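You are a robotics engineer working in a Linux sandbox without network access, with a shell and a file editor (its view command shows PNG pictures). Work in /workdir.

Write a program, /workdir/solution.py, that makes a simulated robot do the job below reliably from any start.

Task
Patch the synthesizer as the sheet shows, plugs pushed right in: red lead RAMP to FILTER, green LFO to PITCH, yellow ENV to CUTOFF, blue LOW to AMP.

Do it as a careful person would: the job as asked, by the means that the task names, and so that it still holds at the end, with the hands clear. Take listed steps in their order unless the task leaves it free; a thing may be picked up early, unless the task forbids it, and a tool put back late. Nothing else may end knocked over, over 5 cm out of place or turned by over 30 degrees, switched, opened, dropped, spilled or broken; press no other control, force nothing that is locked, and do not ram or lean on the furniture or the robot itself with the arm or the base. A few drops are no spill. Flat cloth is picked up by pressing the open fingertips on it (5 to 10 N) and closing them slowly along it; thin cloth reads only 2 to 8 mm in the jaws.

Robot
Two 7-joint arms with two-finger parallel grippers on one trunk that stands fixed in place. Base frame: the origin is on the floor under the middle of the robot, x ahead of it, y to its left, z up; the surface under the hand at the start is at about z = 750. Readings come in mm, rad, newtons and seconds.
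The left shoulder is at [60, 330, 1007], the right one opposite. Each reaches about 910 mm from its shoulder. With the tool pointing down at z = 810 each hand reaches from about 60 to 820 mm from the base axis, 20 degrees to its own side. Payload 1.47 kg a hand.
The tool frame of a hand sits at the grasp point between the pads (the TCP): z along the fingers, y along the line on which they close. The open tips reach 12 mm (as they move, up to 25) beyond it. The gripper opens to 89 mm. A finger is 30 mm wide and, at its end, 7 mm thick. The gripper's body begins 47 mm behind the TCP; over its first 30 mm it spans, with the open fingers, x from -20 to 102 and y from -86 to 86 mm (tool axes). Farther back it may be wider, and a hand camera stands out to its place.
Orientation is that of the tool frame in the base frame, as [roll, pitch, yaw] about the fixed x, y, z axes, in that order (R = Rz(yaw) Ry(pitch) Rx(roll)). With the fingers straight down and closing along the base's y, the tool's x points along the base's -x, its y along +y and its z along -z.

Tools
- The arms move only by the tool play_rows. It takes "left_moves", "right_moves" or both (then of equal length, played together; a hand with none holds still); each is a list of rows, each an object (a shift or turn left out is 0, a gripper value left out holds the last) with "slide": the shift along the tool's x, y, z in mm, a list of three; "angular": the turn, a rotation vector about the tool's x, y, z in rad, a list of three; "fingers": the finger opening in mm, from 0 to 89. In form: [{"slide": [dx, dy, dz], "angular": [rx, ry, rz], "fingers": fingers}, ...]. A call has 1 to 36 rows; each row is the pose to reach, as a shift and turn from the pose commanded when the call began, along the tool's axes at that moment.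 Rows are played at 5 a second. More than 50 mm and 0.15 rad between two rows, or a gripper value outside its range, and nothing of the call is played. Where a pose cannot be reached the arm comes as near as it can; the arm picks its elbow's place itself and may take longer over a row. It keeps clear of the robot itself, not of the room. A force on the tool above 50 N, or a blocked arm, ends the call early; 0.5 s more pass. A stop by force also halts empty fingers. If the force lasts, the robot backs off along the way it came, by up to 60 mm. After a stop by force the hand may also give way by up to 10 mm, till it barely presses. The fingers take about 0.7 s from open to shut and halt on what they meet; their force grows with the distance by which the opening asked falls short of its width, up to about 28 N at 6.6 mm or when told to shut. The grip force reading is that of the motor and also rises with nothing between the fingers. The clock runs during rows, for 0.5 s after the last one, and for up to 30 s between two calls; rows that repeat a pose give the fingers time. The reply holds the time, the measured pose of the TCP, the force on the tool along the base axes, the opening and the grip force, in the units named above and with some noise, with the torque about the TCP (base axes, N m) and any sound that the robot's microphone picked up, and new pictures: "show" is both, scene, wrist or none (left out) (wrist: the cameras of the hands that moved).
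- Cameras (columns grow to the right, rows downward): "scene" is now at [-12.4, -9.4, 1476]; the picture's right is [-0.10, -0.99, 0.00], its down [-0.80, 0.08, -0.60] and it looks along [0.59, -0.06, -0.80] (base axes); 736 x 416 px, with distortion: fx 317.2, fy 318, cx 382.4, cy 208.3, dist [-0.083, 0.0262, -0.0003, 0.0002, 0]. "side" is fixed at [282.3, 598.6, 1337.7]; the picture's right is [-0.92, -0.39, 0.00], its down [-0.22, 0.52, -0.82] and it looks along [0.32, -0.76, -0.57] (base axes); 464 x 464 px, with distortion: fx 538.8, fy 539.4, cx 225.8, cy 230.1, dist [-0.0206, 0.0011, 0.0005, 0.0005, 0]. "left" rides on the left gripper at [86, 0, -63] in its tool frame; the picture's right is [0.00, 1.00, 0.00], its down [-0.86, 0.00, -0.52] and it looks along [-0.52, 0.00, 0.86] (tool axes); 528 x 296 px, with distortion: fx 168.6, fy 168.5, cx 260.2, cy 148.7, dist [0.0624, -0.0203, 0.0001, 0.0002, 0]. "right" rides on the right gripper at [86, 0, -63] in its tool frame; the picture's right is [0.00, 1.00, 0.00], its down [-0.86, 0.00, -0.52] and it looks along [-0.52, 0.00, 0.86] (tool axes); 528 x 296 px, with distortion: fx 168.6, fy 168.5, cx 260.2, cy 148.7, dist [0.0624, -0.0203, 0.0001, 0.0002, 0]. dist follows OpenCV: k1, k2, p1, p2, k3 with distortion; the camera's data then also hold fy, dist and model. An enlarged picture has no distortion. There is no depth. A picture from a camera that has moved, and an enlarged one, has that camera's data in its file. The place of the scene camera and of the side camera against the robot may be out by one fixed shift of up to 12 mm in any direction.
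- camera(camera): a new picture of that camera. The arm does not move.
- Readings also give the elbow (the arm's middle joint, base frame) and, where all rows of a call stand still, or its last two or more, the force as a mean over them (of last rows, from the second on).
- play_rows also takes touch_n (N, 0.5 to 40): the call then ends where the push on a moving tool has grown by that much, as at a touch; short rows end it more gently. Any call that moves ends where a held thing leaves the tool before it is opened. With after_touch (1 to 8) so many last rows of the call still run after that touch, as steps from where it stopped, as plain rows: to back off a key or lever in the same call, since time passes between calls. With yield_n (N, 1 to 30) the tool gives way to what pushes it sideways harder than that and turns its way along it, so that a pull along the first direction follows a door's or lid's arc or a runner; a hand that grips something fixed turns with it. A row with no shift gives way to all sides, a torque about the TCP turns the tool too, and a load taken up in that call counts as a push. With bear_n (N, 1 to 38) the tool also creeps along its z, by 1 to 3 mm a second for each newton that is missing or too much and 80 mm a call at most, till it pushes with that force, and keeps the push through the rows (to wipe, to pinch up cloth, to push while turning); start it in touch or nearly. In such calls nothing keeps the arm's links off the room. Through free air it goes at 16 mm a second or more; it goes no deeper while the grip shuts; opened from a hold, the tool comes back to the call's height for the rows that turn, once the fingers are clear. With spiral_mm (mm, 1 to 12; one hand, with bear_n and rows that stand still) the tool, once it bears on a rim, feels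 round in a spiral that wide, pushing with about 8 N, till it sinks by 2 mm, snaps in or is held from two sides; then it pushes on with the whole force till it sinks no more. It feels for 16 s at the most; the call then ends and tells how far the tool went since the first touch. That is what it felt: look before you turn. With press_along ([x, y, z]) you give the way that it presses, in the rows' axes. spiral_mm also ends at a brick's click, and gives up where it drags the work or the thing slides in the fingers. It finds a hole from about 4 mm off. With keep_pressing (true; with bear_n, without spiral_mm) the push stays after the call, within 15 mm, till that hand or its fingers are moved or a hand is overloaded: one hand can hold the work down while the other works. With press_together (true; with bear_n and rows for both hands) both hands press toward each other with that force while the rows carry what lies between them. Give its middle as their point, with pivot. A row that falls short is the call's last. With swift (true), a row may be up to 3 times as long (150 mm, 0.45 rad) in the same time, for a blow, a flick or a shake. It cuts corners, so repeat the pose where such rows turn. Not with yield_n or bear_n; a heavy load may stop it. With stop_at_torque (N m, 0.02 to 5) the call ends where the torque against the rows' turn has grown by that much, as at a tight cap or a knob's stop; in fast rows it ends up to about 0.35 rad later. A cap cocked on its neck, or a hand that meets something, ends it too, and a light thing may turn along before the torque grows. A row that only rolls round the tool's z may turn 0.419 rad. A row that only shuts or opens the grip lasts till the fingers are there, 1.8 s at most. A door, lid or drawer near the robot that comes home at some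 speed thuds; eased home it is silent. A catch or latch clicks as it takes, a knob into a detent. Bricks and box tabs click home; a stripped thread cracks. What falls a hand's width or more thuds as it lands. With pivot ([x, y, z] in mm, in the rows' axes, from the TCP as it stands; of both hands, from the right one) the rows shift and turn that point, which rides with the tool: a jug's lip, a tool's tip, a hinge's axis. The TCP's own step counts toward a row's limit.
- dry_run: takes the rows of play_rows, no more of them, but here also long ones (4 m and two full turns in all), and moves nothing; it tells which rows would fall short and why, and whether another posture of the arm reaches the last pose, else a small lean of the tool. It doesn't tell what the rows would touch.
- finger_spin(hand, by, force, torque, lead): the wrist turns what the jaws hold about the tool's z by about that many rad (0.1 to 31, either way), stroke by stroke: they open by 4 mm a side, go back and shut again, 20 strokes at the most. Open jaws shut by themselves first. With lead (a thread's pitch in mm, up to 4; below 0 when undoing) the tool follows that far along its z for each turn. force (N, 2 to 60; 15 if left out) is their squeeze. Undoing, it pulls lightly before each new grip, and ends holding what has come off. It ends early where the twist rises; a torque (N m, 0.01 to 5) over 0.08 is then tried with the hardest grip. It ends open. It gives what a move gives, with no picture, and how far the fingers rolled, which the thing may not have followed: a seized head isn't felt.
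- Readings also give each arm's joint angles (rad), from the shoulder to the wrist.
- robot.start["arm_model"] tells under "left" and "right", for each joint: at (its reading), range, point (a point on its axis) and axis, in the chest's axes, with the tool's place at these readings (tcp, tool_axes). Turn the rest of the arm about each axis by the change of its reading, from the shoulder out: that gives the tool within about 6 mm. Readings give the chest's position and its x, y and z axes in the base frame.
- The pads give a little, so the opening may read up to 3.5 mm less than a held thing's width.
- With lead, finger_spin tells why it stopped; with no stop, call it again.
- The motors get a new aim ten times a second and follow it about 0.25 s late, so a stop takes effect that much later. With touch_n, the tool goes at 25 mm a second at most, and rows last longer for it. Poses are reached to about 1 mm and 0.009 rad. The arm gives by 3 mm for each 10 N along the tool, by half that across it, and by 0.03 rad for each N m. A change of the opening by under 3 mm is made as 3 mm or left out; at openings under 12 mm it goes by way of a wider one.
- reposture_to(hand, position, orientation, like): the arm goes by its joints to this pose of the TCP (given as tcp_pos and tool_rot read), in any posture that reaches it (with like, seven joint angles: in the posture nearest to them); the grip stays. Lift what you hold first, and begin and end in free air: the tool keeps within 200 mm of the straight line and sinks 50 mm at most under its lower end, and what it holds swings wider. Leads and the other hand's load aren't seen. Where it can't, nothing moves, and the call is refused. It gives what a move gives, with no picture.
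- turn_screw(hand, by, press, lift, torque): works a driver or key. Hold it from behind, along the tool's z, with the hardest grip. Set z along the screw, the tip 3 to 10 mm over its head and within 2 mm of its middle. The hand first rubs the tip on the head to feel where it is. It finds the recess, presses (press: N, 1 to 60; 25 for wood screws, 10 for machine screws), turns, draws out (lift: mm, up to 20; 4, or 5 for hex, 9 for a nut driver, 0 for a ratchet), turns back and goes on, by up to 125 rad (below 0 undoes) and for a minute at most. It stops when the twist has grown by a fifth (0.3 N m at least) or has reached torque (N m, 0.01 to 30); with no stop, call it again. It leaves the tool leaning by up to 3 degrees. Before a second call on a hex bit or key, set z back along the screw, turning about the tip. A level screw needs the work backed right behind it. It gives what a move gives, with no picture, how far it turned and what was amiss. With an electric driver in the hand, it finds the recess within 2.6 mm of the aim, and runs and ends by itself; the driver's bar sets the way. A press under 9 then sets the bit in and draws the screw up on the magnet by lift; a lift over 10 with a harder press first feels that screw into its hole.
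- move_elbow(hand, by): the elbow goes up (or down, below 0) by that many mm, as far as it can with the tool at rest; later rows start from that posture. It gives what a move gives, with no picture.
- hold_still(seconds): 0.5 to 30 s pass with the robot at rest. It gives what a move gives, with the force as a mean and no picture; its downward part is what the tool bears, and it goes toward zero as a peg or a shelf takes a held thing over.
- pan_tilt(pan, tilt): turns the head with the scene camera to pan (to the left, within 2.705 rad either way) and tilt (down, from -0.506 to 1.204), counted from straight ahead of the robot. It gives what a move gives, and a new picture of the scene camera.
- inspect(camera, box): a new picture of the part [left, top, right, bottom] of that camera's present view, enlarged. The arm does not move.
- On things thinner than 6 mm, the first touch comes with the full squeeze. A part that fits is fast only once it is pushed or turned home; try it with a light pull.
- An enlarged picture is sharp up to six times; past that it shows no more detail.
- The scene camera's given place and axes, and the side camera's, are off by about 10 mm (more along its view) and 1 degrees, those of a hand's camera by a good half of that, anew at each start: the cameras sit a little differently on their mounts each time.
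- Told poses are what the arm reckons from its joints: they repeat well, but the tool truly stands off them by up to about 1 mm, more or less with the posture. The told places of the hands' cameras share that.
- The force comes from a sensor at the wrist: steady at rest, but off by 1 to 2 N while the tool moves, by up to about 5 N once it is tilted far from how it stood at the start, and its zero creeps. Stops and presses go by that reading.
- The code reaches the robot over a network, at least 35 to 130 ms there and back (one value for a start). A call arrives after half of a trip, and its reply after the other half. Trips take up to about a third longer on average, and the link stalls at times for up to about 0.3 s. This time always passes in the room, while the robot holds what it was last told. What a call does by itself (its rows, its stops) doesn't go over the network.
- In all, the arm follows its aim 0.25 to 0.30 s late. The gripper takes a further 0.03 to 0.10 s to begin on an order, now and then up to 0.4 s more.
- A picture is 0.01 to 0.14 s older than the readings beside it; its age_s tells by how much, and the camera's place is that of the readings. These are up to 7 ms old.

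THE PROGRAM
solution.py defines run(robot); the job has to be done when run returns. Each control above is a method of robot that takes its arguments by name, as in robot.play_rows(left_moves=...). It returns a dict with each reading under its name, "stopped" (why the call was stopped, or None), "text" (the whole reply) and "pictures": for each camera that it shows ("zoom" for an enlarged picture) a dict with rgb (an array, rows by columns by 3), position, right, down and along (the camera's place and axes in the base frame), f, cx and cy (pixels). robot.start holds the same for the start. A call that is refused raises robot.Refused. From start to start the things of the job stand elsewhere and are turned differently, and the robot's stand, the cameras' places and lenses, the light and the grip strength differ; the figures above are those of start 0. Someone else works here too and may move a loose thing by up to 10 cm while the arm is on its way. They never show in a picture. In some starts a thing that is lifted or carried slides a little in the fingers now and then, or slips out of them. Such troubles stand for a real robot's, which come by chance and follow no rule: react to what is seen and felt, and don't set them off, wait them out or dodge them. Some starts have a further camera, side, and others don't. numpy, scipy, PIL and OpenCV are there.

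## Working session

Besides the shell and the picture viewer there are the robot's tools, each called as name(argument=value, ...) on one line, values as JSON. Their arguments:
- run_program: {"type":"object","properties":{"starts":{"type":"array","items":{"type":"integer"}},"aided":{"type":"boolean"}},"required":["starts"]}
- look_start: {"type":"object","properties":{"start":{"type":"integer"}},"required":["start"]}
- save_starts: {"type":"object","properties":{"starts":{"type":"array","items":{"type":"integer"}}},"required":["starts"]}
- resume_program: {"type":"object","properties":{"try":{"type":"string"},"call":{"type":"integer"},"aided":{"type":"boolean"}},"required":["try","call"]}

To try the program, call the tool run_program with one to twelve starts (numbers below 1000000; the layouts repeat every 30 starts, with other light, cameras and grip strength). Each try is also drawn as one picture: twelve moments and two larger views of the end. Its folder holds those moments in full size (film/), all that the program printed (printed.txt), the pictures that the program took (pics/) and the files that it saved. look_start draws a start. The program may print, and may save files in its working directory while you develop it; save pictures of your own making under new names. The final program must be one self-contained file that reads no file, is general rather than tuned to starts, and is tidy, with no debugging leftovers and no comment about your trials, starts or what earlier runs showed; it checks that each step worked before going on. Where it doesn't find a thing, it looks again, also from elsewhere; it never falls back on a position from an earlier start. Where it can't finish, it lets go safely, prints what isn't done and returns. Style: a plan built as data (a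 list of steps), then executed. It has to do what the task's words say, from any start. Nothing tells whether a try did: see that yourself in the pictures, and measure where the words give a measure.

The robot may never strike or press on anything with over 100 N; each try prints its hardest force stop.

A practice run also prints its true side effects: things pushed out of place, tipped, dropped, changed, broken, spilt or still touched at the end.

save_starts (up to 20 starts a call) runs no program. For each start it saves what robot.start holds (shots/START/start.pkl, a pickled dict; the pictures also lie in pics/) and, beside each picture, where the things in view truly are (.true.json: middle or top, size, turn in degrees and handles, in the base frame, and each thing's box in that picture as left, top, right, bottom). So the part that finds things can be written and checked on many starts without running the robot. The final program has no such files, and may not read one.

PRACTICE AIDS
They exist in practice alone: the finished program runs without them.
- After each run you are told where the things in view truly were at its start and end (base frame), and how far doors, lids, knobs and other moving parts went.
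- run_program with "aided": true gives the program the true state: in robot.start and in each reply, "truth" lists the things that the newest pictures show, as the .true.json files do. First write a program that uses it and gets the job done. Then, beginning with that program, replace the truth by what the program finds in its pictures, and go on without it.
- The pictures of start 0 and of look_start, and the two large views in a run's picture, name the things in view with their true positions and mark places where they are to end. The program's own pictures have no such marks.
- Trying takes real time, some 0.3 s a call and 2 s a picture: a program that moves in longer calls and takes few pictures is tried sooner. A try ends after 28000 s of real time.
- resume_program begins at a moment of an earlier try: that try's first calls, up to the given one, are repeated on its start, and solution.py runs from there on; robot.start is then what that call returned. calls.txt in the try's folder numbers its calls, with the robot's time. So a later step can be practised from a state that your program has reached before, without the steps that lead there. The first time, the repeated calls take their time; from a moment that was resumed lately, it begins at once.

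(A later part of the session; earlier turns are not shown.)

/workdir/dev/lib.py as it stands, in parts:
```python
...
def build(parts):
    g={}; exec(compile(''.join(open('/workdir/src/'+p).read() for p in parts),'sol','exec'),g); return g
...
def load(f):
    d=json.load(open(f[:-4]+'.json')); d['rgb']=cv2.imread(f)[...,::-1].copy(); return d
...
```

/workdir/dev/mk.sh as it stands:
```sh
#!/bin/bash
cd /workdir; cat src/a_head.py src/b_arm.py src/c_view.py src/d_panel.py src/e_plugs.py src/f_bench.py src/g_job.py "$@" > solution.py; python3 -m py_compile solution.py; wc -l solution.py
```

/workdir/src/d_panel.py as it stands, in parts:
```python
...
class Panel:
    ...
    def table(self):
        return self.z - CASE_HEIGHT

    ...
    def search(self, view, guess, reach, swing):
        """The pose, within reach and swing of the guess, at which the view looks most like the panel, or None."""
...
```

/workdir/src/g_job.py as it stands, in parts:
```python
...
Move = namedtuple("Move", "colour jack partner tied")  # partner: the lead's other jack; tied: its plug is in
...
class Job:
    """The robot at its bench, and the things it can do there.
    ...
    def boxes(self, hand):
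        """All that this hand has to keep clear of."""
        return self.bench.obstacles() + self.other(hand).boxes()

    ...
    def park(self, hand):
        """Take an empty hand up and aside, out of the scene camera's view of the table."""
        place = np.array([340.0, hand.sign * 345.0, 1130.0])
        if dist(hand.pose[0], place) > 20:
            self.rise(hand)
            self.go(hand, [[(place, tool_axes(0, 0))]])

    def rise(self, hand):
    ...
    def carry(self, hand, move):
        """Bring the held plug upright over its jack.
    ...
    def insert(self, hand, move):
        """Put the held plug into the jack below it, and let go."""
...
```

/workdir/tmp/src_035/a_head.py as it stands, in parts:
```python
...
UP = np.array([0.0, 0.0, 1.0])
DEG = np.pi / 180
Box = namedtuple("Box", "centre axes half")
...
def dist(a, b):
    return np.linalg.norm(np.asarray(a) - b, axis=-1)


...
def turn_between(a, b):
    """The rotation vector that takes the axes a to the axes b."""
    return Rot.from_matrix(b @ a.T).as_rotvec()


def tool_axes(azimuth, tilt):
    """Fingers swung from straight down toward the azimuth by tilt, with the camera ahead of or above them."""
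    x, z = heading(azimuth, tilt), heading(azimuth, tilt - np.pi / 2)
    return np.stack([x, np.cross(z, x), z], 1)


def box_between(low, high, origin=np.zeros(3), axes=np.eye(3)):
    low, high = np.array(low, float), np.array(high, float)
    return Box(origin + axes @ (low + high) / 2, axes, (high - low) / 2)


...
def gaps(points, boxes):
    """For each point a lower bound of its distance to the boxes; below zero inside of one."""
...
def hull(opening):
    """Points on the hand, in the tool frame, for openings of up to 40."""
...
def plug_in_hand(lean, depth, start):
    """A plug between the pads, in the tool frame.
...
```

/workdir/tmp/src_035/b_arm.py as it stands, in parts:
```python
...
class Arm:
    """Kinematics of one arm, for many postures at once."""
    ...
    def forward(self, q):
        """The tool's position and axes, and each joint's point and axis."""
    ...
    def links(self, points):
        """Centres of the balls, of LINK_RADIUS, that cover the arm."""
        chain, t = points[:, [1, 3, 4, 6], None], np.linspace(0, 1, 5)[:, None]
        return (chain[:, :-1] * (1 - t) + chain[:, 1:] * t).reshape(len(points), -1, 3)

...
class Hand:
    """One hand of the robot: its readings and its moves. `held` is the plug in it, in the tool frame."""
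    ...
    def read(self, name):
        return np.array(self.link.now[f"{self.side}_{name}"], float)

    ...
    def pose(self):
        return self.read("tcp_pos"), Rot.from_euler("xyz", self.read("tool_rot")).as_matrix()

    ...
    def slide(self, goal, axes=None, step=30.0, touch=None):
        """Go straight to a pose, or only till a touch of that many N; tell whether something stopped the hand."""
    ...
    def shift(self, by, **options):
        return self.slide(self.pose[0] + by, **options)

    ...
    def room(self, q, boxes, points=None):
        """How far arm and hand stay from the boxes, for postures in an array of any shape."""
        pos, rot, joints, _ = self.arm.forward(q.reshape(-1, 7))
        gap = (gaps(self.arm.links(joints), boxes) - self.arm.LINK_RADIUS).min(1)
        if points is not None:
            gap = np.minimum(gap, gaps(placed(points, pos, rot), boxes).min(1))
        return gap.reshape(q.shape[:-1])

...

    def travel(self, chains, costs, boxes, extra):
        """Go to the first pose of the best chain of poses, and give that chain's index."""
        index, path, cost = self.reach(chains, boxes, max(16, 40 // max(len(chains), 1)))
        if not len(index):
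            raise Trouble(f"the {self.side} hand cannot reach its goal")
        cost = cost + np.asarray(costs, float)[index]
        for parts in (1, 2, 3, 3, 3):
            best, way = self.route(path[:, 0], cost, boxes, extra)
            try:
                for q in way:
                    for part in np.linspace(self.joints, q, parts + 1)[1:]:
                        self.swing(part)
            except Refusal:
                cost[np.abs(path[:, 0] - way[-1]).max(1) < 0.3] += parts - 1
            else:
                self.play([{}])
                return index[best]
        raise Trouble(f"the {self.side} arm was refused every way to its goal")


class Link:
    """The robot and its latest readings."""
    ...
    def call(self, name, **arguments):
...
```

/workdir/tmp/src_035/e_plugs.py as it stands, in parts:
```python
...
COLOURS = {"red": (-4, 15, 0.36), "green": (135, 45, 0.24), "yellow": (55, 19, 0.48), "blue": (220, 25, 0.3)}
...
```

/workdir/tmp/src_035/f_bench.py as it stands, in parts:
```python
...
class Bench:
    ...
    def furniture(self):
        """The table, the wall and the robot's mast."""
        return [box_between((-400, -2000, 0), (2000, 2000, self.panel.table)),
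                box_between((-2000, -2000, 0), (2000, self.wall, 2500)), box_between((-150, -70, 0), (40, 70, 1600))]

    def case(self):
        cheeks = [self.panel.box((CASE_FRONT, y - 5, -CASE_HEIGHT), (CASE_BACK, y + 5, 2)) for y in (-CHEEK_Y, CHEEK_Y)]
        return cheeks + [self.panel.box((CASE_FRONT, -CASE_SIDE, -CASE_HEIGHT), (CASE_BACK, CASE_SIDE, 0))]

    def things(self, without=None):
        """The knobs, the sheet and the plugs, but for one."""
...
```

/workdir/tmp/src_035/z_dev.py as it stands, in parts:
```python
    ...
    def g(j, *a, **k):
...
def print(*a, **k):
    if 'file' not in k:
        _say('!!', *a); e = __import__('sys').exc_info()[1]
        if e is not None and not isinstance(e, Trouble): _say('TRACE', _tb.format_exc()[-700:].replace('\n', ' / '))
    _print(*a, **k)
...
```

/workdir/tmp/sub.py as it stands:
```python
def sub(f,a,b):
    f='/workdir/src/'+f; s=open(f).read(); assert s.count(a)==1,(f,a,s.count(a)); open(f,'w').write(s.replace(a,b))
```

```bash
cd /workdir; cat > tmp/self.py <<'E'
import sys,re; sys.path.insert(0,'/workdir/dev')
from lib import *
G=build(['a_head.py','b_arm.py','c_view.py']); globals().update({k:v for k,v in G.items() if k!='run'})
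S=pickle.load(open('/workdir/shots/13/start.pkl','rb'))
A={'l':Arm(S,'left'),'r':Arm(S,'right')}
print(A['l'].point, A['l'].low, A['l'].high)
for q in ([0.7,0.6,0.8,2.1,-1.7,1.8,2.5],[0.9,0.5,0.5,1.8,-1.1,1.6,2.],[0.9,0.6,0.5,1.8,-1,1.6,2.],[0.6,0.6,0.7,2,-1.9,1.6,2.4],[0.8,0.5,0.4,2,-1.8,1.4,2.5]):
    p,R,P,_=A['l'].forward(np.array(q)); print(p[0],P[0,[3,4,5,6]].round().tolist())
mast=[box_between((-150, -70, 0), (40, 70, 1600))]
rows=[]
for f in glob.glob('/workdir/runs/03[0246]*/calls.log'):
    for l in open(f):
        m=re.search(r' (\w+) (\w+) ([lr]) \[(.*?)\] .* q\[(.*?)\]',l)
        if m:
            q=np.array(m[5].split(),float); p,R,P,_=A[m[3]].forward(q); L=A[m[3]].links(P); g=gaps(L,mast)[0]-Arm.LINK_RADIUS
            rows.append((g.min(),g.argmin(),f[14:26],l.split()[0],m[1],m[2],m[3],L[0,g.argmin()].round().tolist(),q.tolist()))
rows.sort()
print(len(rows),np.percentile([r[0] for r in rows],[0,.1,.5,1,5,25]))
for r in rows[:25]: print(r)
E
python3 tmp/self.py
```

```text
[[  59.77  330.02 1006.9 ]
 [  59.77  330.02 1006.9 ]
 [   6.15  374.5  1291.5 ]
 [  52.36  352.52 1303.6 ]
 [ 365.72  196.85 1275.3 ]
 [ 365.72  196.85 1275.3 ]
 [ 433.34  162.07 1178.3 ]] [-3.05 -2.02 -3.05 -0.05 -3.05 -1.66 -3.05] [3.05 2.06 3.05 2.82 3.05 3.11 3.05]
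[370.15 -91.86 908.89] [[185.0, 175.0, 1228.0], [132.0, -94.0, 1009.0], [132.0, -94.0, 1009.0], [225.0, -120.0, 932.0]]
[365.55 -84.96 913.53] [[153.0, 173.0, 1242.0], [188.0, -143.0, 1092.0], [188.0, -143.0, 1092.0], [260.0, -156.0, 993.0]]
[338.84 -65.03 851.01] [[167.0, 155.0, 1223.0], [192.0, -148.0, 1047.0], [192.0, -148.0, 1047.0], [250.0, -149.0, 938.0]]
[ 466.17 -113.59  927.78] [[205.0, 190.0, 1226.0], [225.0, -92.0, 1018.0], [225.0, -92.0, 1018.0], [319.0, -132.0, 949.0]]
[ 483.75 -102.66  926.52] [[173.0, 185.0, 1241.0], [246.0, -83.0, 1026.0], [246.0, -83.0, 1026.0], [337.0, -121.0, 952.0]]
10850 [-93.33  -0.63  23.51  33.26  56.18 108.58]
(np.float64(-93.32843017578125), np.int64(6), '032_start202', '103', 'insert', 'play_rows', 'r', [9.0, -9.0, 1076.0], [2.1, 1.1, -1.0, 1.7, -0.7, 1.2, 2.1])
(np.float64(-93.32843017578125), np.int64(6), '032_start202', '104', 'take_stock', 'play_rows', 'r', [9.0, -9.0, 1076.0], [2.1, 1.1, -1.0, 1.7, -0.7, 1.2, 2.1])
(np.float64(-92.78704833984375), np.int64(6), '036_start232', '102', 'insert', 'play_rows', 'r', [9.0, 1.0, 1061.0], [2.1, 1.2, -1.1, 1.6, -0.5, 1.2, 2.0])
(np.float64(-92.78704833984375), np.int64(6), '036_start232', '103', 'take_stock', 'play_rows', 'r', [9.0, 1.0, 1061.0], [2.1, 1.2, -1.1, 1.6, -0.5, 1.2, 2.0])
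(np.float64(-78.83168029785156), np.int64(7), '032_start193', '500', 'take_stock', 'play_rows', 'l', [23.0, 45.0, 1161.0], [2.4, 0.5, -1.0, 2.1, -1.3, 1.0, 2.4])
(np.float64(-59.715179443359375), np.int64(7), '032_start193', '499', 'insert', 'play_rows', 'l', [42.0, 33.0, 1138.0], [2.3, 0.6, -1.0, 2.1, -1.2, 1.0, 2.4])
(np.float64(-23.81378173828125), np.int64(9), '036_start223', '260', 'insert', 'play_rows', 'l', [78.0, -75.0, 1017.0], [0.8, 0.5, 0.8, 2.2, -1.7, 1.8, 2.5])
(np.float64(-6.181732177734375), np.int64(4), '034_start206', '100', 'take_stock', 'play_rows', 'r', [99.0, -104.0, 1197.0], [1.4, 0.7, -0.0, 1.7, -1.3, 1.7, 2.4])
(np.float64(-6.181732177734375), np.int64(4), '034_start206', '99', 'insert', 'play_rows', 'r', [99.0, -104.0, 1197.0], [1.4, 0.7, -0.0, 1.7, -1.3, 1.7, 2.4])
(np.float64(-6.181732177734375), np.int64(4), '036_start223', '130', 'take_stock', 'play_rows', 'r', [99.0, -104.0, 1197.0], [1.4, 0.7, -0.0, 1.3, -1.2, 2.0, 2.1])
(np.float64(-1.111114501953125), np.int64(3), '032_start200', '102', 'take_stock', 'play_rows', 'r', [104.0, -121.0, 1072.0], [1.4, 1.1, -0.2, 0.7, -1.2, 2.0, 1.8])
(np.float64(-0.548919677734375), np.int64(4), '036_start223', '129', 'insert', 'play_rows', 'r', [104.0, -72.0, 1148.0], [1.4, 0.9, 0.0, 1.3, -1.2, 2.0, 2.3])
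(np.float64(-0.548919677734375), np.int64(4), '036_start253', '137', 'insert', 'play_rows', 'r', [104.0, -72.0, 1148.0], [1.4, 0.9, -0.0, 1.4, -1.1, 1.9, 2.3])
(np.float64(0.36676025390625), np.int64(3), '032_start200', '101', 'insert', 'play_rows', 'r', [105.0, -112.0, 1029.0], [1.4, 1.3, -0.2, 0.7, -1.1, 2.0, 2.0])
(np.float64(4.5969696044921875), np.int64(3), '032_start193', '102', 'insert', 'play_rows', 'r', [109.0, -140.0, 1113.0], [1.3, 0.9, 0.1, 1.3, -1.2, 2.0, 2.4])
(np.float64(4.5969696044921875), np.int64(3), '032_start193', '103', 'take_stock', 'play_rows', 'r', [109.0, -140.0, 1113.0], [1.3, 0.9, 0.1, 1.3, -1.2, 2.0, 2.4])
(np.float64(5.87786865234375), np.int64(9), '036_start223', '261', 'take_stock', 'play_rows', 'l', [108.0, -59.0, 1112.0], [0.6, 0.2, 0.9, 2.2, -1.6, 1.6, 2.3])
(np.float64(7.2329254150390625), np.int64(7), '036_start253', '292', 'pick_up', 'play_rows', 'r', [106.0, -139.0, 1200.0], [-0.6, -0.7, 1.2, 2.4, 0.9, 1.4, 0.5])
(np.float64(7.6061859130859375), np.int64(6), '032_start193', '177', 'take_stock', 'play_rows', 'l', [110.0, 89.0, 1241.0], [1.2, 0.4, 0.3, 1.6, -1.3, 1.8, 2.1])
(np.float64(10.19970703125), np.int64(9), '036_start253', '242', 'take_stock', 'play_rows', 'l', [112.0, -95.0, 1047.0], [1.0, 0.4, 0.5, 2.1, -1.6, 1.7, 2.4])
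(np.float64(11.2755126953125), np.int64(3), '034_start206', '98', 'insert', 'play_rows', 'r', [116.0, -142.0, 1113.0], [1.3, 0.9, -0.1, 1.7, -1.4, 1.5, 2.5])
(np.float64(11.313507080078125), np.int64(9), '036_start253', '229', 'carry', 'reposture_to', 'l', [113.0, -97.0, 1008.0], [1.0, 0.5, 0.5, 2.1, -1.6, 1.6, 2.5])
(np.float64(11.313507080078125), np.int64(9), '036_start253', '230', 'carry', 'play_rows', 'l', [113.0, -97.0, 1008.0], [1.0, 0.5, 0.5, 2.1, -1.6, 1.6, 2.5])
(np.float64(12.085235595703125), np.int64(3), '036_start230', '93', 'put_down', 'play_rows', 'r', [117.0, -124.0, 1071.0], [1.3, 1.1, 0.0, 1.0, -1.2, 2.0, 2.2])
(np.float64(13.016036987304688), np.int64(7), '032_start193', '237', 'pick_up', 'play_rows', 'r', [104.0, -145.0, 1206.0], [-0.5, -0.6, 1.2, 2.4, 0.7, 1.4, 0.2])
```

```bash
cd /workdir; cat > src/y_exp.py <<'E'

def run(robot):
    np.set_printoptions(precision=2, suppress=True, linewidth=200)
    link = Link(robot)
    link.call("hold_still", seconds=0.5)
    class S: pass
    import pickle
    S0 = pickle.load(open('/workdir/shots/13/start.pkl', 'rb')) if 'arm_model' not in robot.start else robot.start
    robot.start.setdefault('arm_model', S0['arm_model'])
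    arm = Arm({**link.now, **robot.start}, 'left')
    now = lambda: np.array(link.now['left_joint angles'])
    q0 = now(); print('start', q0, link.now['left_tcp_pos'], arm.forward(q0)[0])
    goal = np.array([0.7, 0.6, 0.8, 2.1, -1.7, 1.8, 2.5])
    def go(q):
        pos, rot, P, _ = arm.forward(q)
        try:
            link.call("reposture_to", hand='left', position=pos[0].tolist(), like=q.tolist(), orientation=Rot.from_matrix(rot[0]).as_euler("xyz").tolist())
            print('ok', q, pos[0], now()); return True
        except Refusal as e:
            p, r = np.array(link.now['left_tcp_pos']), Rot.from_euler('xyz', link.now['left_tool_rot']).as_matrix()
            d = robot.dry_run(left_moves=[dict(slide=((pos[0] - p) @ r).tolist(), angular=(turn_between(r, rot[0]) @ r).tolist())])
            print('REF', q, pos[0], P[0, [3, 4, 6]].round().tolist(), d['text'][:300]); return False
    for g in (goal, np.array([1.0, 0.5, 0.5, 2.1, -1.6, 1.6, 2.5]), np.array([0.9, 0.7, 0.6, 2.0, -1.7, 1.8, 2.5]), np.array([1.1, 0.7, 0.3, 1.9, -1.6, 1.6, 2.5]), np.array([0.5, 0.7, 1.0, 2.1, -1.7, 1.9, 2.5])):
        for t in (1, .66, .33):
            if go(q0 + t * (g - q0)): go(q0); break
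E
cat src/a_head.py src/b_arm.py src/c_view.py src/y_exp.py > solution.py
```

```text
(no output)
```

resume_program(try="036_start223", call=218)

```text
start 223: the program ran to its end; ended at 485 s after 11 calls; force stops 0; side effects: green patch b is still touched; picture: runs/037_start223/film.png
truly, at the start (base frame, mm): red patch lead middle [699.0, 147.0, 753.0]; red plug middle [591.0, 222.0, 757.0], turned 65.0 degrees; red plug middle [573.0, 184.0, 757.0], turned 65.0 degrees; green patch lead middle [539.0, 77.0, 762.0]; green plug middle [425.0, 126.0, 757.0], turned 72.0 degrees; green plug middle [411.0, 84.0, 757.0], turned 72.0 degrees; yellow patch lead middle [701.0, -260.0, 753.0]; yellow plug middle [587.0, -247.0, 757.0], turned 102.0 degrees; yellow plug middle [595.0, -288.0, 757.0], turned 102.0 degrees; blue patch lead middle [621.0, -320.0, 753.0]; blue plug middle [492.0, -317.0, 757.0], turned 126.0 degrees; blue plug middle [517.0, -351.0, 757.0], turned 126.0 degrees; synthesizer tune knob middle [555.0, 5.0, 814.0], turned to 135.0 degrees (shut 0.0, open 270.0); synthesizer speed knob middle [558.0, -51.0, 814.0], turned to 135.0 degrees (shut 0.0, open 270.0); synthesizer level knob middle [563.0, -163.0, 814.0], turned to 135.0 degrees (shut 0.0, open 270.0); patch synthesizer middle [503.0, -82.0, 779.0], turned -87.0 degrees
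truly, at the end (base frame, mm): red patch lead middle [506.0, -68.0, 902.0]; red plug middle [453.0, -39.0, 813.0], turned 0.0 degrees; red plug middle [499.0, 8.0, 813.0], turned 107.0 degrees; green patch lead middle [434.0, -86.0, 855.0]; green plug middle [451.0, 6.0, 813.0], turned -18.0 degrees; green plug middle [351.0, -57.0, 833.0], turned -119.0 degrees; yellow patch lead middle [701.0, -260.0, 753.0]; yellow plug middle [587.0, -247.0, 757.0], turned 102.0 degrees; yellow plug middle [595.0, -288.0, 757.0], turned 102.0 degrees; blue patch lead middle [621.0, -320.0, 753.0]; blue plug middle [492.0, -317.0, 757.0], turned 126.0 degrees; blue plug middle [517.0, -351.0, 757.0], turned 126.0 degrees; patch synthesizer middle [503.0, -82.0, 779.0], turned -87.0 degrees; synthesizer speed knob middle [558.0, -51.0, 814.0], turned to 135.0 degrees (shut 0.0, open 270.0); synthesizer decay knob middle [560.0, -107.0, 814.0], turned to 135.0 degrees (shut 0.0, open 270.0); synthesizer tune knob middle [555.0, 5.0, 814.0], turned to 135.0 degrees (shut 0.0, open 270.0)
truly, parts that move: synthesizer tune knob turns from 0 (shut) to 270 (open) degrees: 135 at the start, 135 to 135 on the way, 135 at the end; synthesizer speed knob turns from 0 (shut) to 270 (open) degrees: 135 at the start, 135 to 135 on the way, 135 at the end; synthesizer level knob turns from 0 (shut) to 270 (open) degrees: 135 at the start, 135 to 135 on the way, 135 at the end; synthesizer decay knob turns from 0 (shut) to 270 (open) degrees: 135 at the start, 135 to 135 on the way, 135 at the end
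start [ 0.91  0.57  0.46  1.8  -0.99  1.56  2.03] [349.4, -68.5, 858.1] [[350.14 -68.3  858.68]]
ok [ 0.7  0.6  0.8  2.1 -1.7  1.8  2.5] [370.19 -92.07 909.14] [ 0.68  0.61  0.82  2.1  -1.71  1.81  2.5 ]
ok [ 0.91  0.57  0.46  1.8  -0.99  1.56  2.03] [350.14 -68.3  858.68] [ 0.93  0.57  0.43  1.8  -0.98  1.55  2.03]
ok [ 1.   0.5  0.5  2.1 -1.6  1.6  2.5] [ 347.09 -112.59  899.64] [ 1.    0.5   0.5   2.1  -1.6   1.59  2.5 ]
ok [ 0.91  0.57  0.46  1.8  -0.99  1.56  2.03] [350.14 -68.3  858.68] [ 0.93  0.57  0.43  1.8  -0.98  1.55  2.02]
ok [ 0.9  0.7  0.6  2.  -1.7  1.8  2.5] [ 370.04 -108.79  873.92] [ 0.92  0.69  0.57  2.   -1.69  1.78  2.5 ]
ok [ 0.91  0.57  0.46  1.8  -0.99  1.56  2.03] [350.14 -68.3  858.68] [ 0.93  0.56  0.44  1.8  -0.98  1.55  2.02]
ok [ 1.1  0.7  0.3  1.9 -1.6  1.6  2.5] [ 399.49 -118.65  854.85] [ 1.11  0.69  0.29  1.9  -1.59  1.59  2.5 ]
ok [ 0.91  0.57  0.46  1.8  -0.99  1.56  2.03] [350.14 -68.3  858.68] [ 0.92  0.57  0.45  1.8  -0.99  1.55  2.03]
ok [ 0.5  0.7  1.   2.1 -1.7  1.9  2.5] [378.87 -67.56 898.13] [ 0.54  0.67  0.96  2.1  -1.67  1.86  2.51]
ok [ 0.91  0.57  0.46  1.8  -0.99  1.56  2.03] [350.14 -68.3  858.68] [ 0.93  0.57  0.43  1.8  -0.98  1.55  2.03]
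```

```bash
cd /workdir; cat > src/y_exp.py <<'E'

def run(robot):
    np.set_printoptions(precision=2, suppress=True, linewidth=200)
    import pickle
    S0 = pickle.load(open('/workdir/shots/13/start.pkl', 'rb'))
    print('arm_model' in robot.start)
    class R:
        start = {**S0, **robot.start, 'pictures': S0['pictures']}
        def __getattr__(s, k): return getattr(robot, k)
    job = Job(R()); b = job.bench; link = job.link
    b.panel.pose = np.array([502.9, -80.4, 2.4 * DEG]); b.edge, b.wall = b.panel.pose[:2] - (335, 540)
    b.seated = dict(FILTER='red', RAMP='red', PITCH='green'); b.loose = {c: [] for c in COLOURS}
    hand = job.hands[0]; hand.held = plug_in_hand(9 * DEG, 6, 5); hand.width = 13.5
    sw = Hand.swing
    def swing(h, q):
        pos, rot, P, _ = h.arm.forward(q); L = h.arm.links(P)
        info = f"{q} {pos[0].round()} {P[0, [3, 4, 6]].round().tolist()} room {h.room(q, b.case() + b.things(), hull(14)):.0f} table {h.room(q, b.furniture()[:1], hull(14)):.0f} mast {h.room(q, b.furniture()[2:], hull(14)):.0f}"
        try: sw(h, q); print('ok ', info)
        except Refusal as e:
            p, r = h.pose
            d = robot.dry_run(left_moves=[dict(slide=((pos[0] - p) @ r).tolist(), angular=(turn_between(r, rot[0]) @ r).tolist())])
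            print('REF', info, d['text'][:200]); raise
    Hand.swing = swing
    q0 = hand.joints
    for k in range(3):
        try: job.carry(hand, Move('green', 'LFO', 'PITCH', True))
        except Trouble as t: print(t)
        print('back')
        try: hand.slide(hand.pose[0] - 100 * forward(hand.pose[1])); sw(hand, q0)
        except Trouble as t: print(t); break
E
dev/mk.sh src/y_exp.py
```

```text
1841 solution.py
```

resume_program(try="036_start223", call=216)

```text
start 223: the program ran to its end; ended at 471 s after 16 calls; force stops 0; side effects: green patch b is still touched; picture: runs/038_start223/film.png
truly, at the start (base frame, mm): red patch lead middle [699.0, 147.0, 753.0]; red plug middle [591.0, 222.0, 757.0], turned 65.0 degrees; red plug middle [573.0, 184.0, 757.0], turned 65.0 degrees; green patch lead middle [539.0, 77.0, 762.0]; green plug middle [425.0, 126.0, 757.0], turned 72.0 degrees; green plug middle [411.0, 84.0, 757.0], turned 72.0 degrees; yellow patch lead middle [701.0, -260.0, 753.0]; yellow plug middle [587.0, -247.0, 757.0], turned 102.0 degrees; yellow plug middle [595.0, -288.0, 757.0], turned 102.0 degrees; blue patch lead middle [621.0, -320.0, 753.0]; blue plug middle [492.0, -317.0, 757.0], turned 126.0 degrees; blue plug middle [517.0, -351.0, 757.0], turned 126.0 degrees; synthesizer tune knob middle [555.0, 5.0, 814.0], turned to 135.0 degrees (shut 0.0, open 270.0); synthesizer speed knob middle [558.0, -51.0, 814.0], turned to 135.0 degrees (shut 0.0, open 270.0); synthesizer level knob middle [563.0, -163.0, 814.0], turned to 135.0 degrees (shut 0.0, open 270.0); patch synthesizer middle [503.0, -82.0, 779.0], turned -87.0 degrees
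truly, at the end (base frame, mm): red patch lead middle [506.0, -67.0, 902.0]; red plug middle [453.0, -39.0, 813.0], turned 0.0 degrees; red plug middle [499.0, 8.0, 813.0], turned 107.0 degrees; green patch lead middle [436.0, -103.0, 882.0]; green plug middle [451.0, 6.0, 813.0], turned -18.0 degrees; green plug middle [381.0, -85.0, 863.0], turned -132.0 degrees; yellow patch lead middle [701.0, -260.0, 753.0]; yellow plug middle [587.0, -247.0, 757.0], turned 102.0 degrees; yellow plug middle [595.0, -288.0, 757.0], turned 102.0 degrees; blue patch lead middle [621.0, -320.0, 753.0]; blue plug middle [492.0, -317.0, 757.0], turned 126.0 degrees; blue plug middle [517.0, -351.0, 757.0], turned 126.0 degrees; patch synthesizer middle [503.0, -82.0, 779.0], turned -87.0 degrees; synthesizer decay knob middle [560.0, -107.0, 814.0], turned to 135.0 degrees (shut 0.0, open 270.0); synthesizer speed knob middle [558.0, -51.0, 814.0], turned to 135.0 degrees (shut 0.0, open 270.0); synthesizer level knob middle [563.0, -163.0, 814.0], turned to 135.0 degrees (shut 0.0, open 270.0)
truly, parts that move: synthesizer tune knob turns from 0 (shut) to 270 (open) degrees: 135 at the start, 135 to 135 on the way, 135 at the end; synthesizer speed knob turns from 0 (shut) to 270 (open) degrees: 135 at the start, 135 to 135 on the way, 135 at the end; synthesizer level knob turns from 0 (shut) to 270 (open) degrees: 135 at the start, 135 to 135 on the way, 135 at the end; synthesizer decay knob turns from 0 (shut) to 270 (open) degrees: 135 at the start, 135 to 135 on the way, 135 at the end
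True
REF [ 1.13  0.71  0.36  1.66 -1.43  1.81  2.41] [ 384. -135.  926.] [[141.0, 115.0, 1197.0], [150.0, -188.0, 1020.0], [250.0, -198.0, 949.0]] room 70 table 132 mast 34 left hand would fall short: row 1 (row 1: the arm would meet the other arm; short by 42.0 mm and 0.593 rad; no clear posture reaches the last pose from here; it does with the tool turned by [0.105, -0
ok  [ 0.87  0.46  0.41  1.86 -0.7   1.36  1.87] [324. -64. 850.] [[156.0, 185.0, 1249.0], [230.0, -117.0, 1085.0], [270.0, -136.0, 970.0]] room 67 table 68 mast 51
REF [ 1.13  0.71  0.36  1.66 -1.43  1.81  2.41] [ 384. -135.  926.] [[141.0, 115.0, 1197.0], [150.0, -188.0, 1020.0], [250.0, -198.0, 949.0]] room 70 table 132 mast 34 left hand would fall short: row 1 (row 1: the arm would meet the other arm; short by 81.0 mm and 0.646 rad; no clear posture reaches the last pose from here; it does with the tool turned by [0.105, -0
ok  [ 0.88  0.57  0.5   1.79 -1.    1.57  2.05] [350. -70. 862.] [[167.0, 162.0, 1228.0], [203.0, -145.0, 1061.0], [262.0, -151.0, 953.0]] room 43 table 81 mast 62
REF [ 0.88  0.69  0.6   1.72 -1.31  1.78  2.23] [373. -98. 889.] [[178.0, 141.0, 1205.0], [176.0, -169.0, 1039.0], [257.0, -172.0, 946.0]] room 49 table 112 mast 53 left hand would fall short: row 1 (row 1: the arm would meet the other arm; short by 25.0 mm and 0.175 rad; no clear posture reaches the last pose from here; it does with the tool turned by [0.122, -0
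ok  [ 0.79  0.68  0.68  1.82 -1.28  1.75  2.17] [364. -71. 865.] [[189.0, 154.0, 1209.0], [179.0, -147.0, 1029.0], [252.0, -147.0, 930.0]] room 37 table 87 mast 63
ok  [ 0.68  0.79  0.88  1.86 -1.57  1.94  2.29] [373. -93. 886.] [[216.0, 153.0, 1189.0], [156.0, -146.0, 1015.0], [243.0, -153.0, 928.0]] room 49 table 101 mast 54
REF [ 0.57  0.9   1.08  1.89 -1.87  2.13  2.41] [ 378. -119.  926.] [[242.0, 159.0, 1170.0], [139.0, -142.0, 1020.0], [237.0, -164.0, 949.0]] room 58 table 132 mast 37 every row is in reach
REF [ 0.85  0.74  0.68  1.79 -1.51  1.87  2.33] [ 378. -104.  891.] [[187.0, 137.0, 1195.0], [155.0, -160.0, 1009.0], [246.0, -166.0, 926.0]] room 51 table 102 mast 50 every row is in reach
the left arm was refused every way to its goal
back
reposture_to was refused: it found no way there; nothing moved
```

```bash
cd /workdir; cat > tmp/self.py <<'E'
import sys,re; sys.path.insert(0,'/workdir/dev')
from lib import *
G=build(['a_head.py','b_arm.py','c_view.py']); globals().update({k:v for k,v in G.items() if k!='run'})
S=pickle.load(open('/workdir/shots/13/start.pkl','rb'))
A={'l':Arm(S,'left'),'r':Arm(S,'right')}
rows=[]
for f in glob.glob('/workdir/runs/03[0246]*/calls.log'):
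    last={}
    for l in open(f):
        m=re.search(r' (\w+) (\w+) ([lr]) \[(.*?)\] .* q\[(.*?)\]',l)
        if m:
            q=np.array(m[5].split(),float); p,R,P,_=A[m[3]].forward(q); L=A[m[3]].links(P); o='r' if m[3]=='l' else 'l'; sh=A[o].point[1]
            last[m[3]]=P[0]
            if m[2]!='reposture_to': continue
            g=gaps(L,[Box(sh,np.eye(3),np.full(3,120.))])[0]-Arm.LINK_RADIUS
            rows.append((round(float(dist(L[0],sh).min())),round(float(g.min())),f[14:26],l.split()[0],m[1],m[3],L[0,g.argmin()].round().tolist(),last[o][3].round().tolist() if o in last else None))
rows.sort()
print(len(rows),np.percentile([r[0] for r in rows],[0,.1,.5,1,5,25]),np.percentile([r[1] for r in rows],[0,.1,.5,1,5,25]))
for r in rows[:30]: print(r)
E
python3 tmp/self.py; for r in 032_start193 032_start197 032_start198 032_start199 032_start200 034_start208 034_start214 036_start229 036_start232 036_start240 036_start249; do grep -A1 REFUSED runs/$r/out.txt | grep -v '^--' | cut -c1-100 | grep -v REFUSED | sed "s/^/$r /"; done
```

```text
1969 [135.   174.62 217.56 230.68 311.4  565.  ] [-84.   -46.13 -15.12   0.    57.4  251.  ]
(135, -84, '036_start241', '163', 'carry', 'l', [158.0, -245.0, 1044.0], [-60.0, -464.0, 1244.0])
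(163, -50, '036_start241', '193', 'carry', 'l', [155.0, -198.0, 996.0], [-60.0, -464.0, 1244.0])
(175, -44, '034_start211', '163', 'carry', 'l', [178.0, -208.0, 964.0], [-60.0, -464.0, 1244.0])
(176, -46, '034_start211', '164', 'carry', 'l', [172.0, -194.0, 1014.0], [-60.0, -464.0, 1244.0])
(182, -30, '036_start240', '196', 'carry', 'l', [157.0, -178.0, 981.0], [-64.0, -416.0, 1263.0])
(183, -29, '032_start193', '164', 'carry', 'l', [143.0, -177.0, 1067.0], [-31.0, -485.0, 1244.0])
(194, -26, '034_start207', '160', 'carry', 'l', [170.0, -174.0, 1042.0], [-31.0, -485.0, 1244.0])
(203, -24, '036_start233', '196', 'carry', 'l', [186.0, -172.0, 1013.0], [-54.0, -433.0, 1262.0])
(210, -36, '036_start248', '198', 'carry', 'l', [206.0, -184.0, 1047.0], [-46.0, -475.0, 1244.0])
(210, -21, '034_start210', '162', 'carry', 'l', [195.0, -169.0, 1017.0], [-46.0, -475.0, 1244.0])
(219, -3, '036_start252', '195', 'carry', 'l', [182.0, -151.0, 1037.0], [-63.0, -421.0, 1262.0])
(219, -3, '036_start253', '226', 'carry', 'l', [182.0, -151.0, 1037.0], [-55.0, -232.0, 1263.0])
(222, 22, '036_start253', '228', 'carry', 'l', [206.0, -142.0, 946.0], [-55.0, -232.0, 1263.0])
(226, 15, '032_start200', '161', 'carry', 'l', [171.0, -133.0, 1009.0], [-46.0, -475.0, 1244.0])
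(227, 8, '034_start204', '226', 'carry', 'l', [250.0, -207.0, 1003.0], [-24.0, -516.0, 1223.0])
(227, 28, '036_start223', '247', 'carry', 'l', [221.0, -136.0, 929.0], [-31.0, -175.0, 1244.0])
(229, 0, '036_start223', '218', 'carry', 'l', [192.0, -148.0, 1047.0], [-31.0, -175.0, 1244.0])
(229, 0, '036_start223', '245', 'carry', 'l', [192.0, -148.0, 1047.0], [-31.0, -175.0, 1244.0])
(229, 0, '036_start253', '198', 'carry', 'l', [192.0, -148.0, 1047.0], [-55.0, -232.0, 1263.0])
(230, 17, '036_start241', '162', 'carry', 'l', [148.0, -131.0, 1084.0], [-60.0, -464.0, 1244.0])
(231, 44, '036_start241', '167', 'put_down', 'l', [153.0, -120.0, 980.0], [-60.0, -464.0, 1244.0])
(232, 17, '036_start253', '227', 'carry', 'l', [170.0, -131.0, 1054.0], [-55.0, -232.0, 1263.0])
(233, -14, '034_start207', '161', 'carry', 'l', [221.0, -162.0, 996.0], [-31.0, -485.0, 1244.0])
(234, 18, '036_start253', '225', 'carry', 'l', [208.0, -146.0, 984.0], [-55.0, -232.0, 1263.0])
(238, -12, '036_start241', '17', 'calibrate', 'l', [220.0, -160.0, 1053.0], [-72.0, -403.0, 1263.0])
(238, 35, '036_start253', '229', 'carry', 'l', [201.0, -129.0, 928.0], [-55.0, -232.0, 1263.0])
(241, 11, '036_start233', '197', 'carry', 'l', [253.0, -188.0, 977.0], [-54.0, -433.0, 1262.0])
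(241, 20, '036_start223', '246', 'carry', 'l', [188.0, -128.0, 1031.0], [-31.0, -175.0, 1244.0])
(242, -14, '036_start240', '16', 'calibrate', 'l', [228.0, -173.0, 1085.0], [-61.0, -318.0, 1278.0])
(242, -14, '036_start253', '17', 'calibrate', 'l', [228.0, -173.0, 1085.0], [-61.0, -347.0, 1278.0])
032_start193 [489 1144]   carried az 0 [ 1.   0.4  0.1  2.  -1.8  1.1  2.4]
032_start197 [76 160]   put down [451.   93.5 780.5]
032_start197 [386 946]   put down [ 550.6 -316.8  778.5]
032_start198 [324 758]   carried az 82 [ 0.   0.5  0.   2.   1.6  1.3 -2.5]
032_start199 [163 338]   carried az 15 [ 0.9  0.5  0.2  2.  -1.8  1.3  2.5]
032_start200 [237 540]   carried az 75 [ 0.4  0.2 -0.4  2.4  1.8  1.4 -2.6]
034_start208 [234 552]   put down [474.3 194.6 831.2]
034_start214 [311 723]   carried az 83 [ 0.7  0.3 -0.7  2.3  1.8  1.4 -2.5]
036_start229 [191 422]   carried az 15 [ 0.9  0.5  0.2  2.  -1.8  1.3  2.5]
036_start229 [237 532]   put down [331.4  59.8 780.4]
036_start232 [201 430]   carried az 22 [ 0.1  0.6  1.   2.  -1.8  1.5  2.3]
036_start232 [364 782]   put down [318.8  18.1 781. ]
036_start232 [389 836]   carried az 82 [-0.1  0.3  0.1  2.3  1.6  1.3 -2.6]
036_start240 [66 129]   put down [373.7 121.9 779. ]
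036_start240 [280 598]   put down [298.5  10.7 780.5]
036_start249 [136 288]   put down [462.7 322.7 779. ]
036_start249 [198 427]   carried az 22 [ 0.6  0.4  0.2  2.2 -1.9  1.3  2.5]
```

```bash
cd /workdir; python3 - <<'E'
import sys; sys.path.insert(0,'tmp')
from sub import sub
sub('b_arm.py','''    def travel(self, chains, costs, boxes, extra):
        """Go to the first pose of the best chain of poses, and give that chain's index."""
''','''    def travel(self, chains, costs, boxes, extra, ease=1.0):
        """Go to the first pose of the best chain of poses, and give that chain's index.

        ease is the weight that an easy posture has against a short way.
        """
''')
sub('b_arm.py','''        cost = cost + np.asarray(costs, float)[index]
        for parts in (1, 2, 3, 3, 3):
''','''        cost = ease * cost + np.asarray(costs, float)[index]
        for parts in (1, 2, *[3] * 6):
''')
sub('g_job.py','''        """Take an empty hand up and aside, out of the scene camera's view of the table."""''','''        """Take an empty hand up and aside, out of the other arm's way and the scene camera's view of the table."""''')
sub('g_job.py','''            self.go(hand, [[(place, tool_axes(0, 0))]])
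''','''            hand.travel([[(place, tool_axes(0, 0))]], [0.0], self.boxes(hand), self.among_loops, ease=10.0)
''')
s=open('src/y_exp.py').read()
s=s.replace("    q0 = hand.joints\n","    r = job.hands[1]; print(r.joints, r.read('elbow')); r.shift(-30*UP); job.park(r); print(r.joints, r.read('elbow'))\n    q0 = hand.joints\n").replace("hand.slide(hand.pose[0] - 100 * forward(hand.pose[1])); sw(hand, q0)","hand.slide(hand.pose[0] - 100 * forward(hand.pose[1])); p,R_,_,_=hand.arm.forward(q0); job.go(hand,[[(p[0],R_[0])]])")
open('src/y_exp.py','w').write(s)
E
dev/mk.sh src/y_exp.py
```

```text
1845 solution.py
```

resume_program(try="036_start223", call=216)

```text
start 223: the program ran to its end; ended at 530 s after 83 calls; force stops 0; side effects: green patch b is still touched; picture: runs/039_start223/film.png
truly, at the start (base frame, mm): red patch lead middle [699.0, 147.0, 753.0]; red plug middle [591.0, 222.0, 757.0], turned 65.0 degrees; red plug middle [573.0, 184.0, 757.0], turned 65.0 degrees; green patch lead middle [539.0, 77.0, 762.0]; green plug middle [425.0, 126.0, 757.0], turned 72.0 degrees; green plug middle [411.0, 84.0, 757.0], turned 72.0 degrees; yellow patch lead middle [701.0, -260.0, 753.0]; yellow plug middle [587.0, -247.0, 757.0], turned 102.0 degrees; yellow plug middle [595.0, -288.0, 757.0], turned 102.0 degrees; blue patch lead middle [621.0, -320.0, 753.0]; blue plug middle [492.0, -317.0, 757.0], turned 126.0 degrees; blue plug middle [517.0, -351.0, 757.0], turned 126.0 degrees; synthesizer tune knob middle [555.0, 5.0, 814.0], turned to 135.0 degrees (shut 0.0, open 270.0); synthesizer speed knob middle [558.0, -51.0, 814.0], turned to 135.0 degrees (shut 0.0, open 270.0); synthesizer level knob middle [563.0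, -163.0, 814.0], turned to 135.0 degrees (shut 0.0, open 270.0); patch synthesizer middle [503.0, -82.0, 779.0], turned -87.0 degrees
truly, at the end (base frame, mm): red patch lead middle [509.0, -66.0, 901.0]; red plug middle [453.0, -39.0, 813.0], turned 0.0 degrees; red plug middle [499.0, 8.0, 813.0], turned 107.0 degrees; green patch lead middle [402.0, -81.0, 831.0]; green plug middle [451.0, 6.0, 813.0], turned -18.0 degrees; green plug middle [269.0, -111.0, 865.0], turned -82.0 degrees; yellow patch lead middle [701.0, -260.0, 753.0]; yellow plug middle [587.0, -247.0, 757.0], turned 102.0 degrees; yellow plug middle [595.0, -288.0, 757.0], turned 102.0 degrees; blue patch lead middle [621.0, -320.0, 753.0]; blue plug middle [492.0, -317.0, 757.0], turned 126.0 degrees; blue plug middle [517.0, -351.0, 757.0], turned 126.0 degrees; patch synthesizer middle [503.0, -82.0, 779.0], turned -87.0 degrees; synthesizer decay knob middle [560.0, -107.0, 814.0], turned to 135.0 degrees (shut 0.0, open 270.0); synthesizer speed knob middle [558.0, -51.0, 814.0], turned to 135.0 degrees (shut 0.0, open 270.0); synthesizer level knob middle [563.0, -163.0, 814.0], turned to 135.0 degrees (shut 0.0, open 270.0)
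truly, parts that move: synthesizer tune knob turns from 0 (shut) to 270 (open) degrees: 135 at the start, 135 to 135 on the way, 135 at the end; synthesizer speed knob turns from 0 (shut) to 270 (open) degrees: 135 at the start, 135 to 135 on the way, 135 at the end; synthesizer level knob turns from 0 (shut) to 270 (open) degrees: 135 at the start, 135 to 135 on the way, 135 at the end; synthesizer decay knob turns from 0 (shut) to 270 (open) degrees: 135 at the start, 135 to 135 on the way, 135 at the end
4.0, 1224.0], [140.0, -144.0, 1022.0], [237.0, -164.0, 949.0]] room 58 table 132 mast 37 left hand would fall short: row 1 (row 1: the arm would meet the other arm; short by 13.0 mm and 0.087 rad; no clear posture reaches the last pose from here; it does with the tool turned by [0.087, -0
ok  [ 0.95  0.65  0.53  1.8  -1.38  1.75  2.3 ] [ 374. -103.  900.] [[162.0, 141.0, 1214.0], [157.0, -157.0, 1029.0], [245.0, -166.0, 944.0]] room 55 table 117 mast 54
REF [ 0.91  0.74  0.64  1.73 -1.51  1.88  2.36] [ 378. -122.  912.] [[176.0, 131.0, 1196.0], [151.0, -174.0, 1023.0], [246.0, -183.0, 945.0]] room 57 table 122 mast 46 left hand would fall short: row 1 (row 1: the arm would meet the other arm; short by 6.0 mm and 0.035 rad; another posture of the arm reaches the last pose)
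ok  [ 1.    0.62  0.47  1.83 -1.41  1.73  2.35] [ 376. -108.  909.] [[152.0, 142.0, 1218.0], [151.0, -153.0, 1027.0], [243.0, -166.0, 946.0]] room 55 table 122 mast 47
ok  [ 1.03  0.6   0.45  1.85 -1.46  1.72  2.4 ] [ 378. -114.  917.] [[147.0, 142.0, 1221.0], [146.0, -149.0, 1025.0], [240.0, -165.0, 948.0]] room 56 table 127 mast 42
REF [ 1.05  0.59  0.42  1.88 -1.51  1.72  2.46] [ 378. -119.  926.] [[142.0, 144.0, 1224.0], [140.0, -144.0, 1022.0], [237.0, -164.0, 949.0]] room 58 table 132 mast 37 left hand would fall short: row 1 (row 1: the arm would meet the other arm; short by 10.0 mm and 0.087 rad; no clear posture reaches the last pose from here; it does with the tool turned by [0.087, -0
ok  [ 0.89  0.62  0.6   1.93 -1.56  1.77  2.43] [ 378. -107.  912.] [[166.0, 153.0, 1221.0], [144.0, -132.0, 1017.0], [238.0, -151.0, 940.0]] room 53 table 120 mast 42
ok  [ 0.74  0.63  0.77  2.01 -1.66  1.81  2.45] [ 377. -103.  915.] [[185.0, 167.0, 1222.0], [140.0, -115.0, 1017.0], [233.0, -139.0, 941.0]] room 54 table 122 mast 38
ok  [ 0.59  0.64  0.93  2.08 -1.76  1.85  2.48] [ 374. -103.  926.] [[202.0, 183.0, 1224.0], [135.0, -97.0, 1023.0], [228.0, -128.0, 949.0]] room 57 table 132 mast 33
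back
REF [0.68 0.2  0.37 2.06 0.06 0.92 1.31] [ 289. -104.  884.] [[130.0, 249.0, 1285.0], [277.0, -31.0, 1131.0], [306.0, -99.0, 1032.0]] room 87 table 107 mast 64 every row is in reach
ok  [ 0.65  0.4   0.62  2.08 -0.85  1.36  1.9 ] [321.  -9. 837.] [[163.0, 213.0, 1261.0], [215.0, -73.0, 1064.0], [255.0, -86.0, 948.0]] room 67 table 55 mast 74
ok  [0.68 0.2  0.37 2.06 0.06 0.92 1.31] [ 289. -104.  884.] [[130.0, 249.0, 1285.0], [277.0, -31.0, 1131.0], [306.0, -99.0, 1032.0]] room 87 table 107 mast 64
```

```bash
cd /workdir; cut -c1-215 runs/039_start223/printed.txt | head -30; grep -c REF runs/039_start223/printed.txt
```

```text
True
[-0.94 -0.79  0.5   2.11  0.35  1.75 -0.51] [ -22.9 -173.9 1247.1]
ok  [-0.25 -0.64  0.12  2.13  0.07  1.65 -0.15] [ 340. -345. 1130.] [[-68.0, -291.0, 1273.0], [265.0, -334.0, 1377.0], [340.0, -345.0, 1280.0]] room 280 table 192 mast 156
[-0.25 -0.64  0.12  2.13  0.08  1.65 -0.15] [ -67.9 -290.2 1273. ]
REF [ 0.88  0.81  0.7   1.65 -1.61  1.99  2.41] [ 384. -135.  926.] [[186.0, 123.0, 1179.0], [150.0, -188.0, 1020.0], [250.0, -198.0, 949.0]] room 70 table 132 mast 50 left hand would fall short: row 1 (row 1: the a
ok  [ 0.74  0.51  0.58  1.86 -0.79  1.45  1.87] [319. -57. 847.] [[174.0, 186.0, 1242.0], [224.0, -121.0, 1079.0], [261.0, -134.0, 962.0]] room 72 table 65 mast 69
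REF [ 0.88  0.81  0.7   1.65 -1.61  1.99  2.41] [ 384. -135.  926.] [[186.0, 123.0, 1179.0], [150.0, -188.0, 1020.0], [250.0, -198.0, 949.0]] room 70 table 132 mast 50 left hand would fall short: row 1 (row 1: the a
ok  [ 0.89  0.57  0.49  1.79 -0.99  1.57  2.04] [351. -71. 862.] [[166.0, 161.0, 1228.0], [203.0, -146.0, 1061.0], [262.0, -151.0, 953.0]] room 42 table 81 mast 61
ok  [ 1.01  0.64  0.42  1.72 -1.21  1.69  2.22] [375. -98. 889.] [[156.0, 137.0, 1213.0], [179.0, -168.0, 1041.0], [260.0, -172.0, 948.0]] room 49 table 112 mast 51
REF [ 1.13  0.71  0.36  1.66 -1.43  1.81  2.41] [ 384. -135.  926.] [[141.0, 115.0, 1197.0], [150.0, -188.0, 1020.0], [250.0, -198.0, 949.0]] room 70 table 132 mast 34 left hand would fall short: row 1 (row 1: the a
ok  [ 0.99  0.7   0.49  1.7  -1.33  1.78  2.28] [ 378. -110.  898.] [[162.0, 130.0, 1202.0], [167.0, -177.0, 1030.0], [255.0, -181.0, 944.0]] room 52 table 116 mast 45
ok  [ 0.94  0.75  0.6   1.68 -1.47  1.88  2.35] [ 381. -123.  910.] [[174.0, 125.0, 1191.0], [157.0, -183.0, 1023.0], [252.0, -189.0, 944.0]] room 55 table 121 mast 41
REF [ 0.88  0.81  0.7   1.65 -1.61  1.99  2.41] [ 384. -135.  926.] [[186.0, 123.0, 1179.0], [150.0, -188.0, 1020.0], [250.0, -198.0, 949.0]] room 70 table 132 mast 50 left hand would fall short: row 1 (row 1: the a
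ok  [ 0.83  0.8   0.73  1.74 -1.59  1.95  2.37] [ 380. -118.  903.] [[193.0, 131.0, 1184.0], [151.0, -171.0, 1009.0], [246.0, -179.0, 932.0]] room 54 table 111 mast 49
ok  [ 0.7   0.85  0.91  1.82 -1.73  2.04  2.39] [ 378. -118.  908.] [[218.0, 143.0, 1176.0], [144.0, -157.0, 1008.0], [241.0, -171.0, 933.0]] room 54 table 114 mast 42
REF [ 0.57  0.9   1.08  1.89 -1.87  2.13  2.41] [ 378. -119.  926.] [[242.0, 159.0, 1170.0], [139.0, -142.0, 1020.0], [237.0, -164.0, 949.0]] room 58 table 132 mast 37 left hand would fall short: row 1 (row 1: the a
ok  [ 0.87  0.78  0.69  1.76 -1.61  1.94  2.4 ] [ 380. -122.  905.] [[187.0, 129.0, 1186.0], [146.0, -168.0, 1003.0], [244.0, -178.0, 929.0]] room 55 table 110 mast 44
REF [ 1.    0.75  0.53  1.71 -1.52  1.87  2.4 ] [ 382. -127.  911.] [[164.0, 120.0, 1191.0], [148.0, -178.0, 1007.0], [247.0, -187.0, 934.0]] room 59 table 116 mast 38 every row is in reach
ok  [ 0.82  0.7   0.71  1.87 -1.63  1.87  2.43] [ 380. -116.  913.] [[185.0, 146.0, 1205.0], [144.0, -145.0, 1013.0], [240.0, -163.0, 937.0]] room 54 table 119 mast 42
ok  [ 0.75  0.64  0.77  1.98 -1.67  1.83  2.46] [ 378. -110.  920.] [[186.0, 163.0, 1219.0], [140.0, -122.0, 1019.0], [235.0, -146.0, 944.0]] room 54 table 126 mast 38
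ok  [ 0.68  0.58  0.83  2.08 -1.72  1.79  2.49] [ 374. -103.  926.] [[184.0, 181.0, 1233.0], [135.0, -98.0, 1024.0], [228.0, -128.0, 949.0]] room 57 table 132 mast 33
back
ok  [0.77 0.19 0.28 2.06 0.08 0.92 1.29] [ 289. -104.  884.] [[125.0, 246.0, 1285.0], [276.0, -31.0, 1131.0], [306.0, -99.0, 1032.0]] room 87 table 107 mast 61
REF [ 1.05  0.73  0.46  1.66 -1.48  1.86  2.41] [ 384. -135.  926.] [[154.0, 117.0, 1193.0], [150.0, -188.0, 1020.0], [250.0, -198.0, 949.0]] room 70 table 132 mast 35 left hand would fall short: row 1 (row 1: the a
ok  [ 0.87  0.47  0.41  1.86 -0.71  1.39  1.86] [322. -61. 850.] [[156.0, 182.0, 1247.0], [226.0, -120.0, 1082.0], [267.0, -136.0, 967.0]] room 68 table 68 mast 51
REF [ 1.05  0.73  0.46  1.66 -1.48  1.86  2.41] [ 384. -135.  926.] [[154.0, 117.0, 1193.0], [150.0, -188.0, 1020.0], [250.0, -198.0, 949.0]] room 70 table 132 mast 35 left hand would fall short: row 1 (row 1: the a
ok  [ 0.84  0.62  0.58  1.79 -1.06  1.64  2.04] [347. -67. 856.] [[177.0, 158.0, 1220.0], [195.0, -148.0, 1049.0], [255.0, -150.0, 941.0]] room 42 table 75 mast 66
ok  [ 0.79  0.78  0.76  1.73 -1.42  1.89  2.22] [370. -99. 883.] [[199.0, 140.0, 1189.0], [168.0, -171.0, 1028.0], [250.0, -172.0, 936.0]] room 51 table 106 mast 59
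REF [ 0.74  0.93  0.94  1.66 -1.77  2.14  2.4 ] [ 384. -135.  926.] [[220.0, 128.0, 1156.0], [150.0, -188.0, 1019.0], [250.0, -198.0, 949.0]] room 70 table 132 mast 56 left hand would fall short: row 1 (row 1: the a
ok  [ 0.9   0.75  0.63  1.71 -1.42  1.86  2.28] [ 375. -111.  895.] [[179.0, 130.0, 1193.0], [161.0, -176.0, 1023.0], [250.0, -180.0, 938.0]] room 54 table 111 mast 45
18
```

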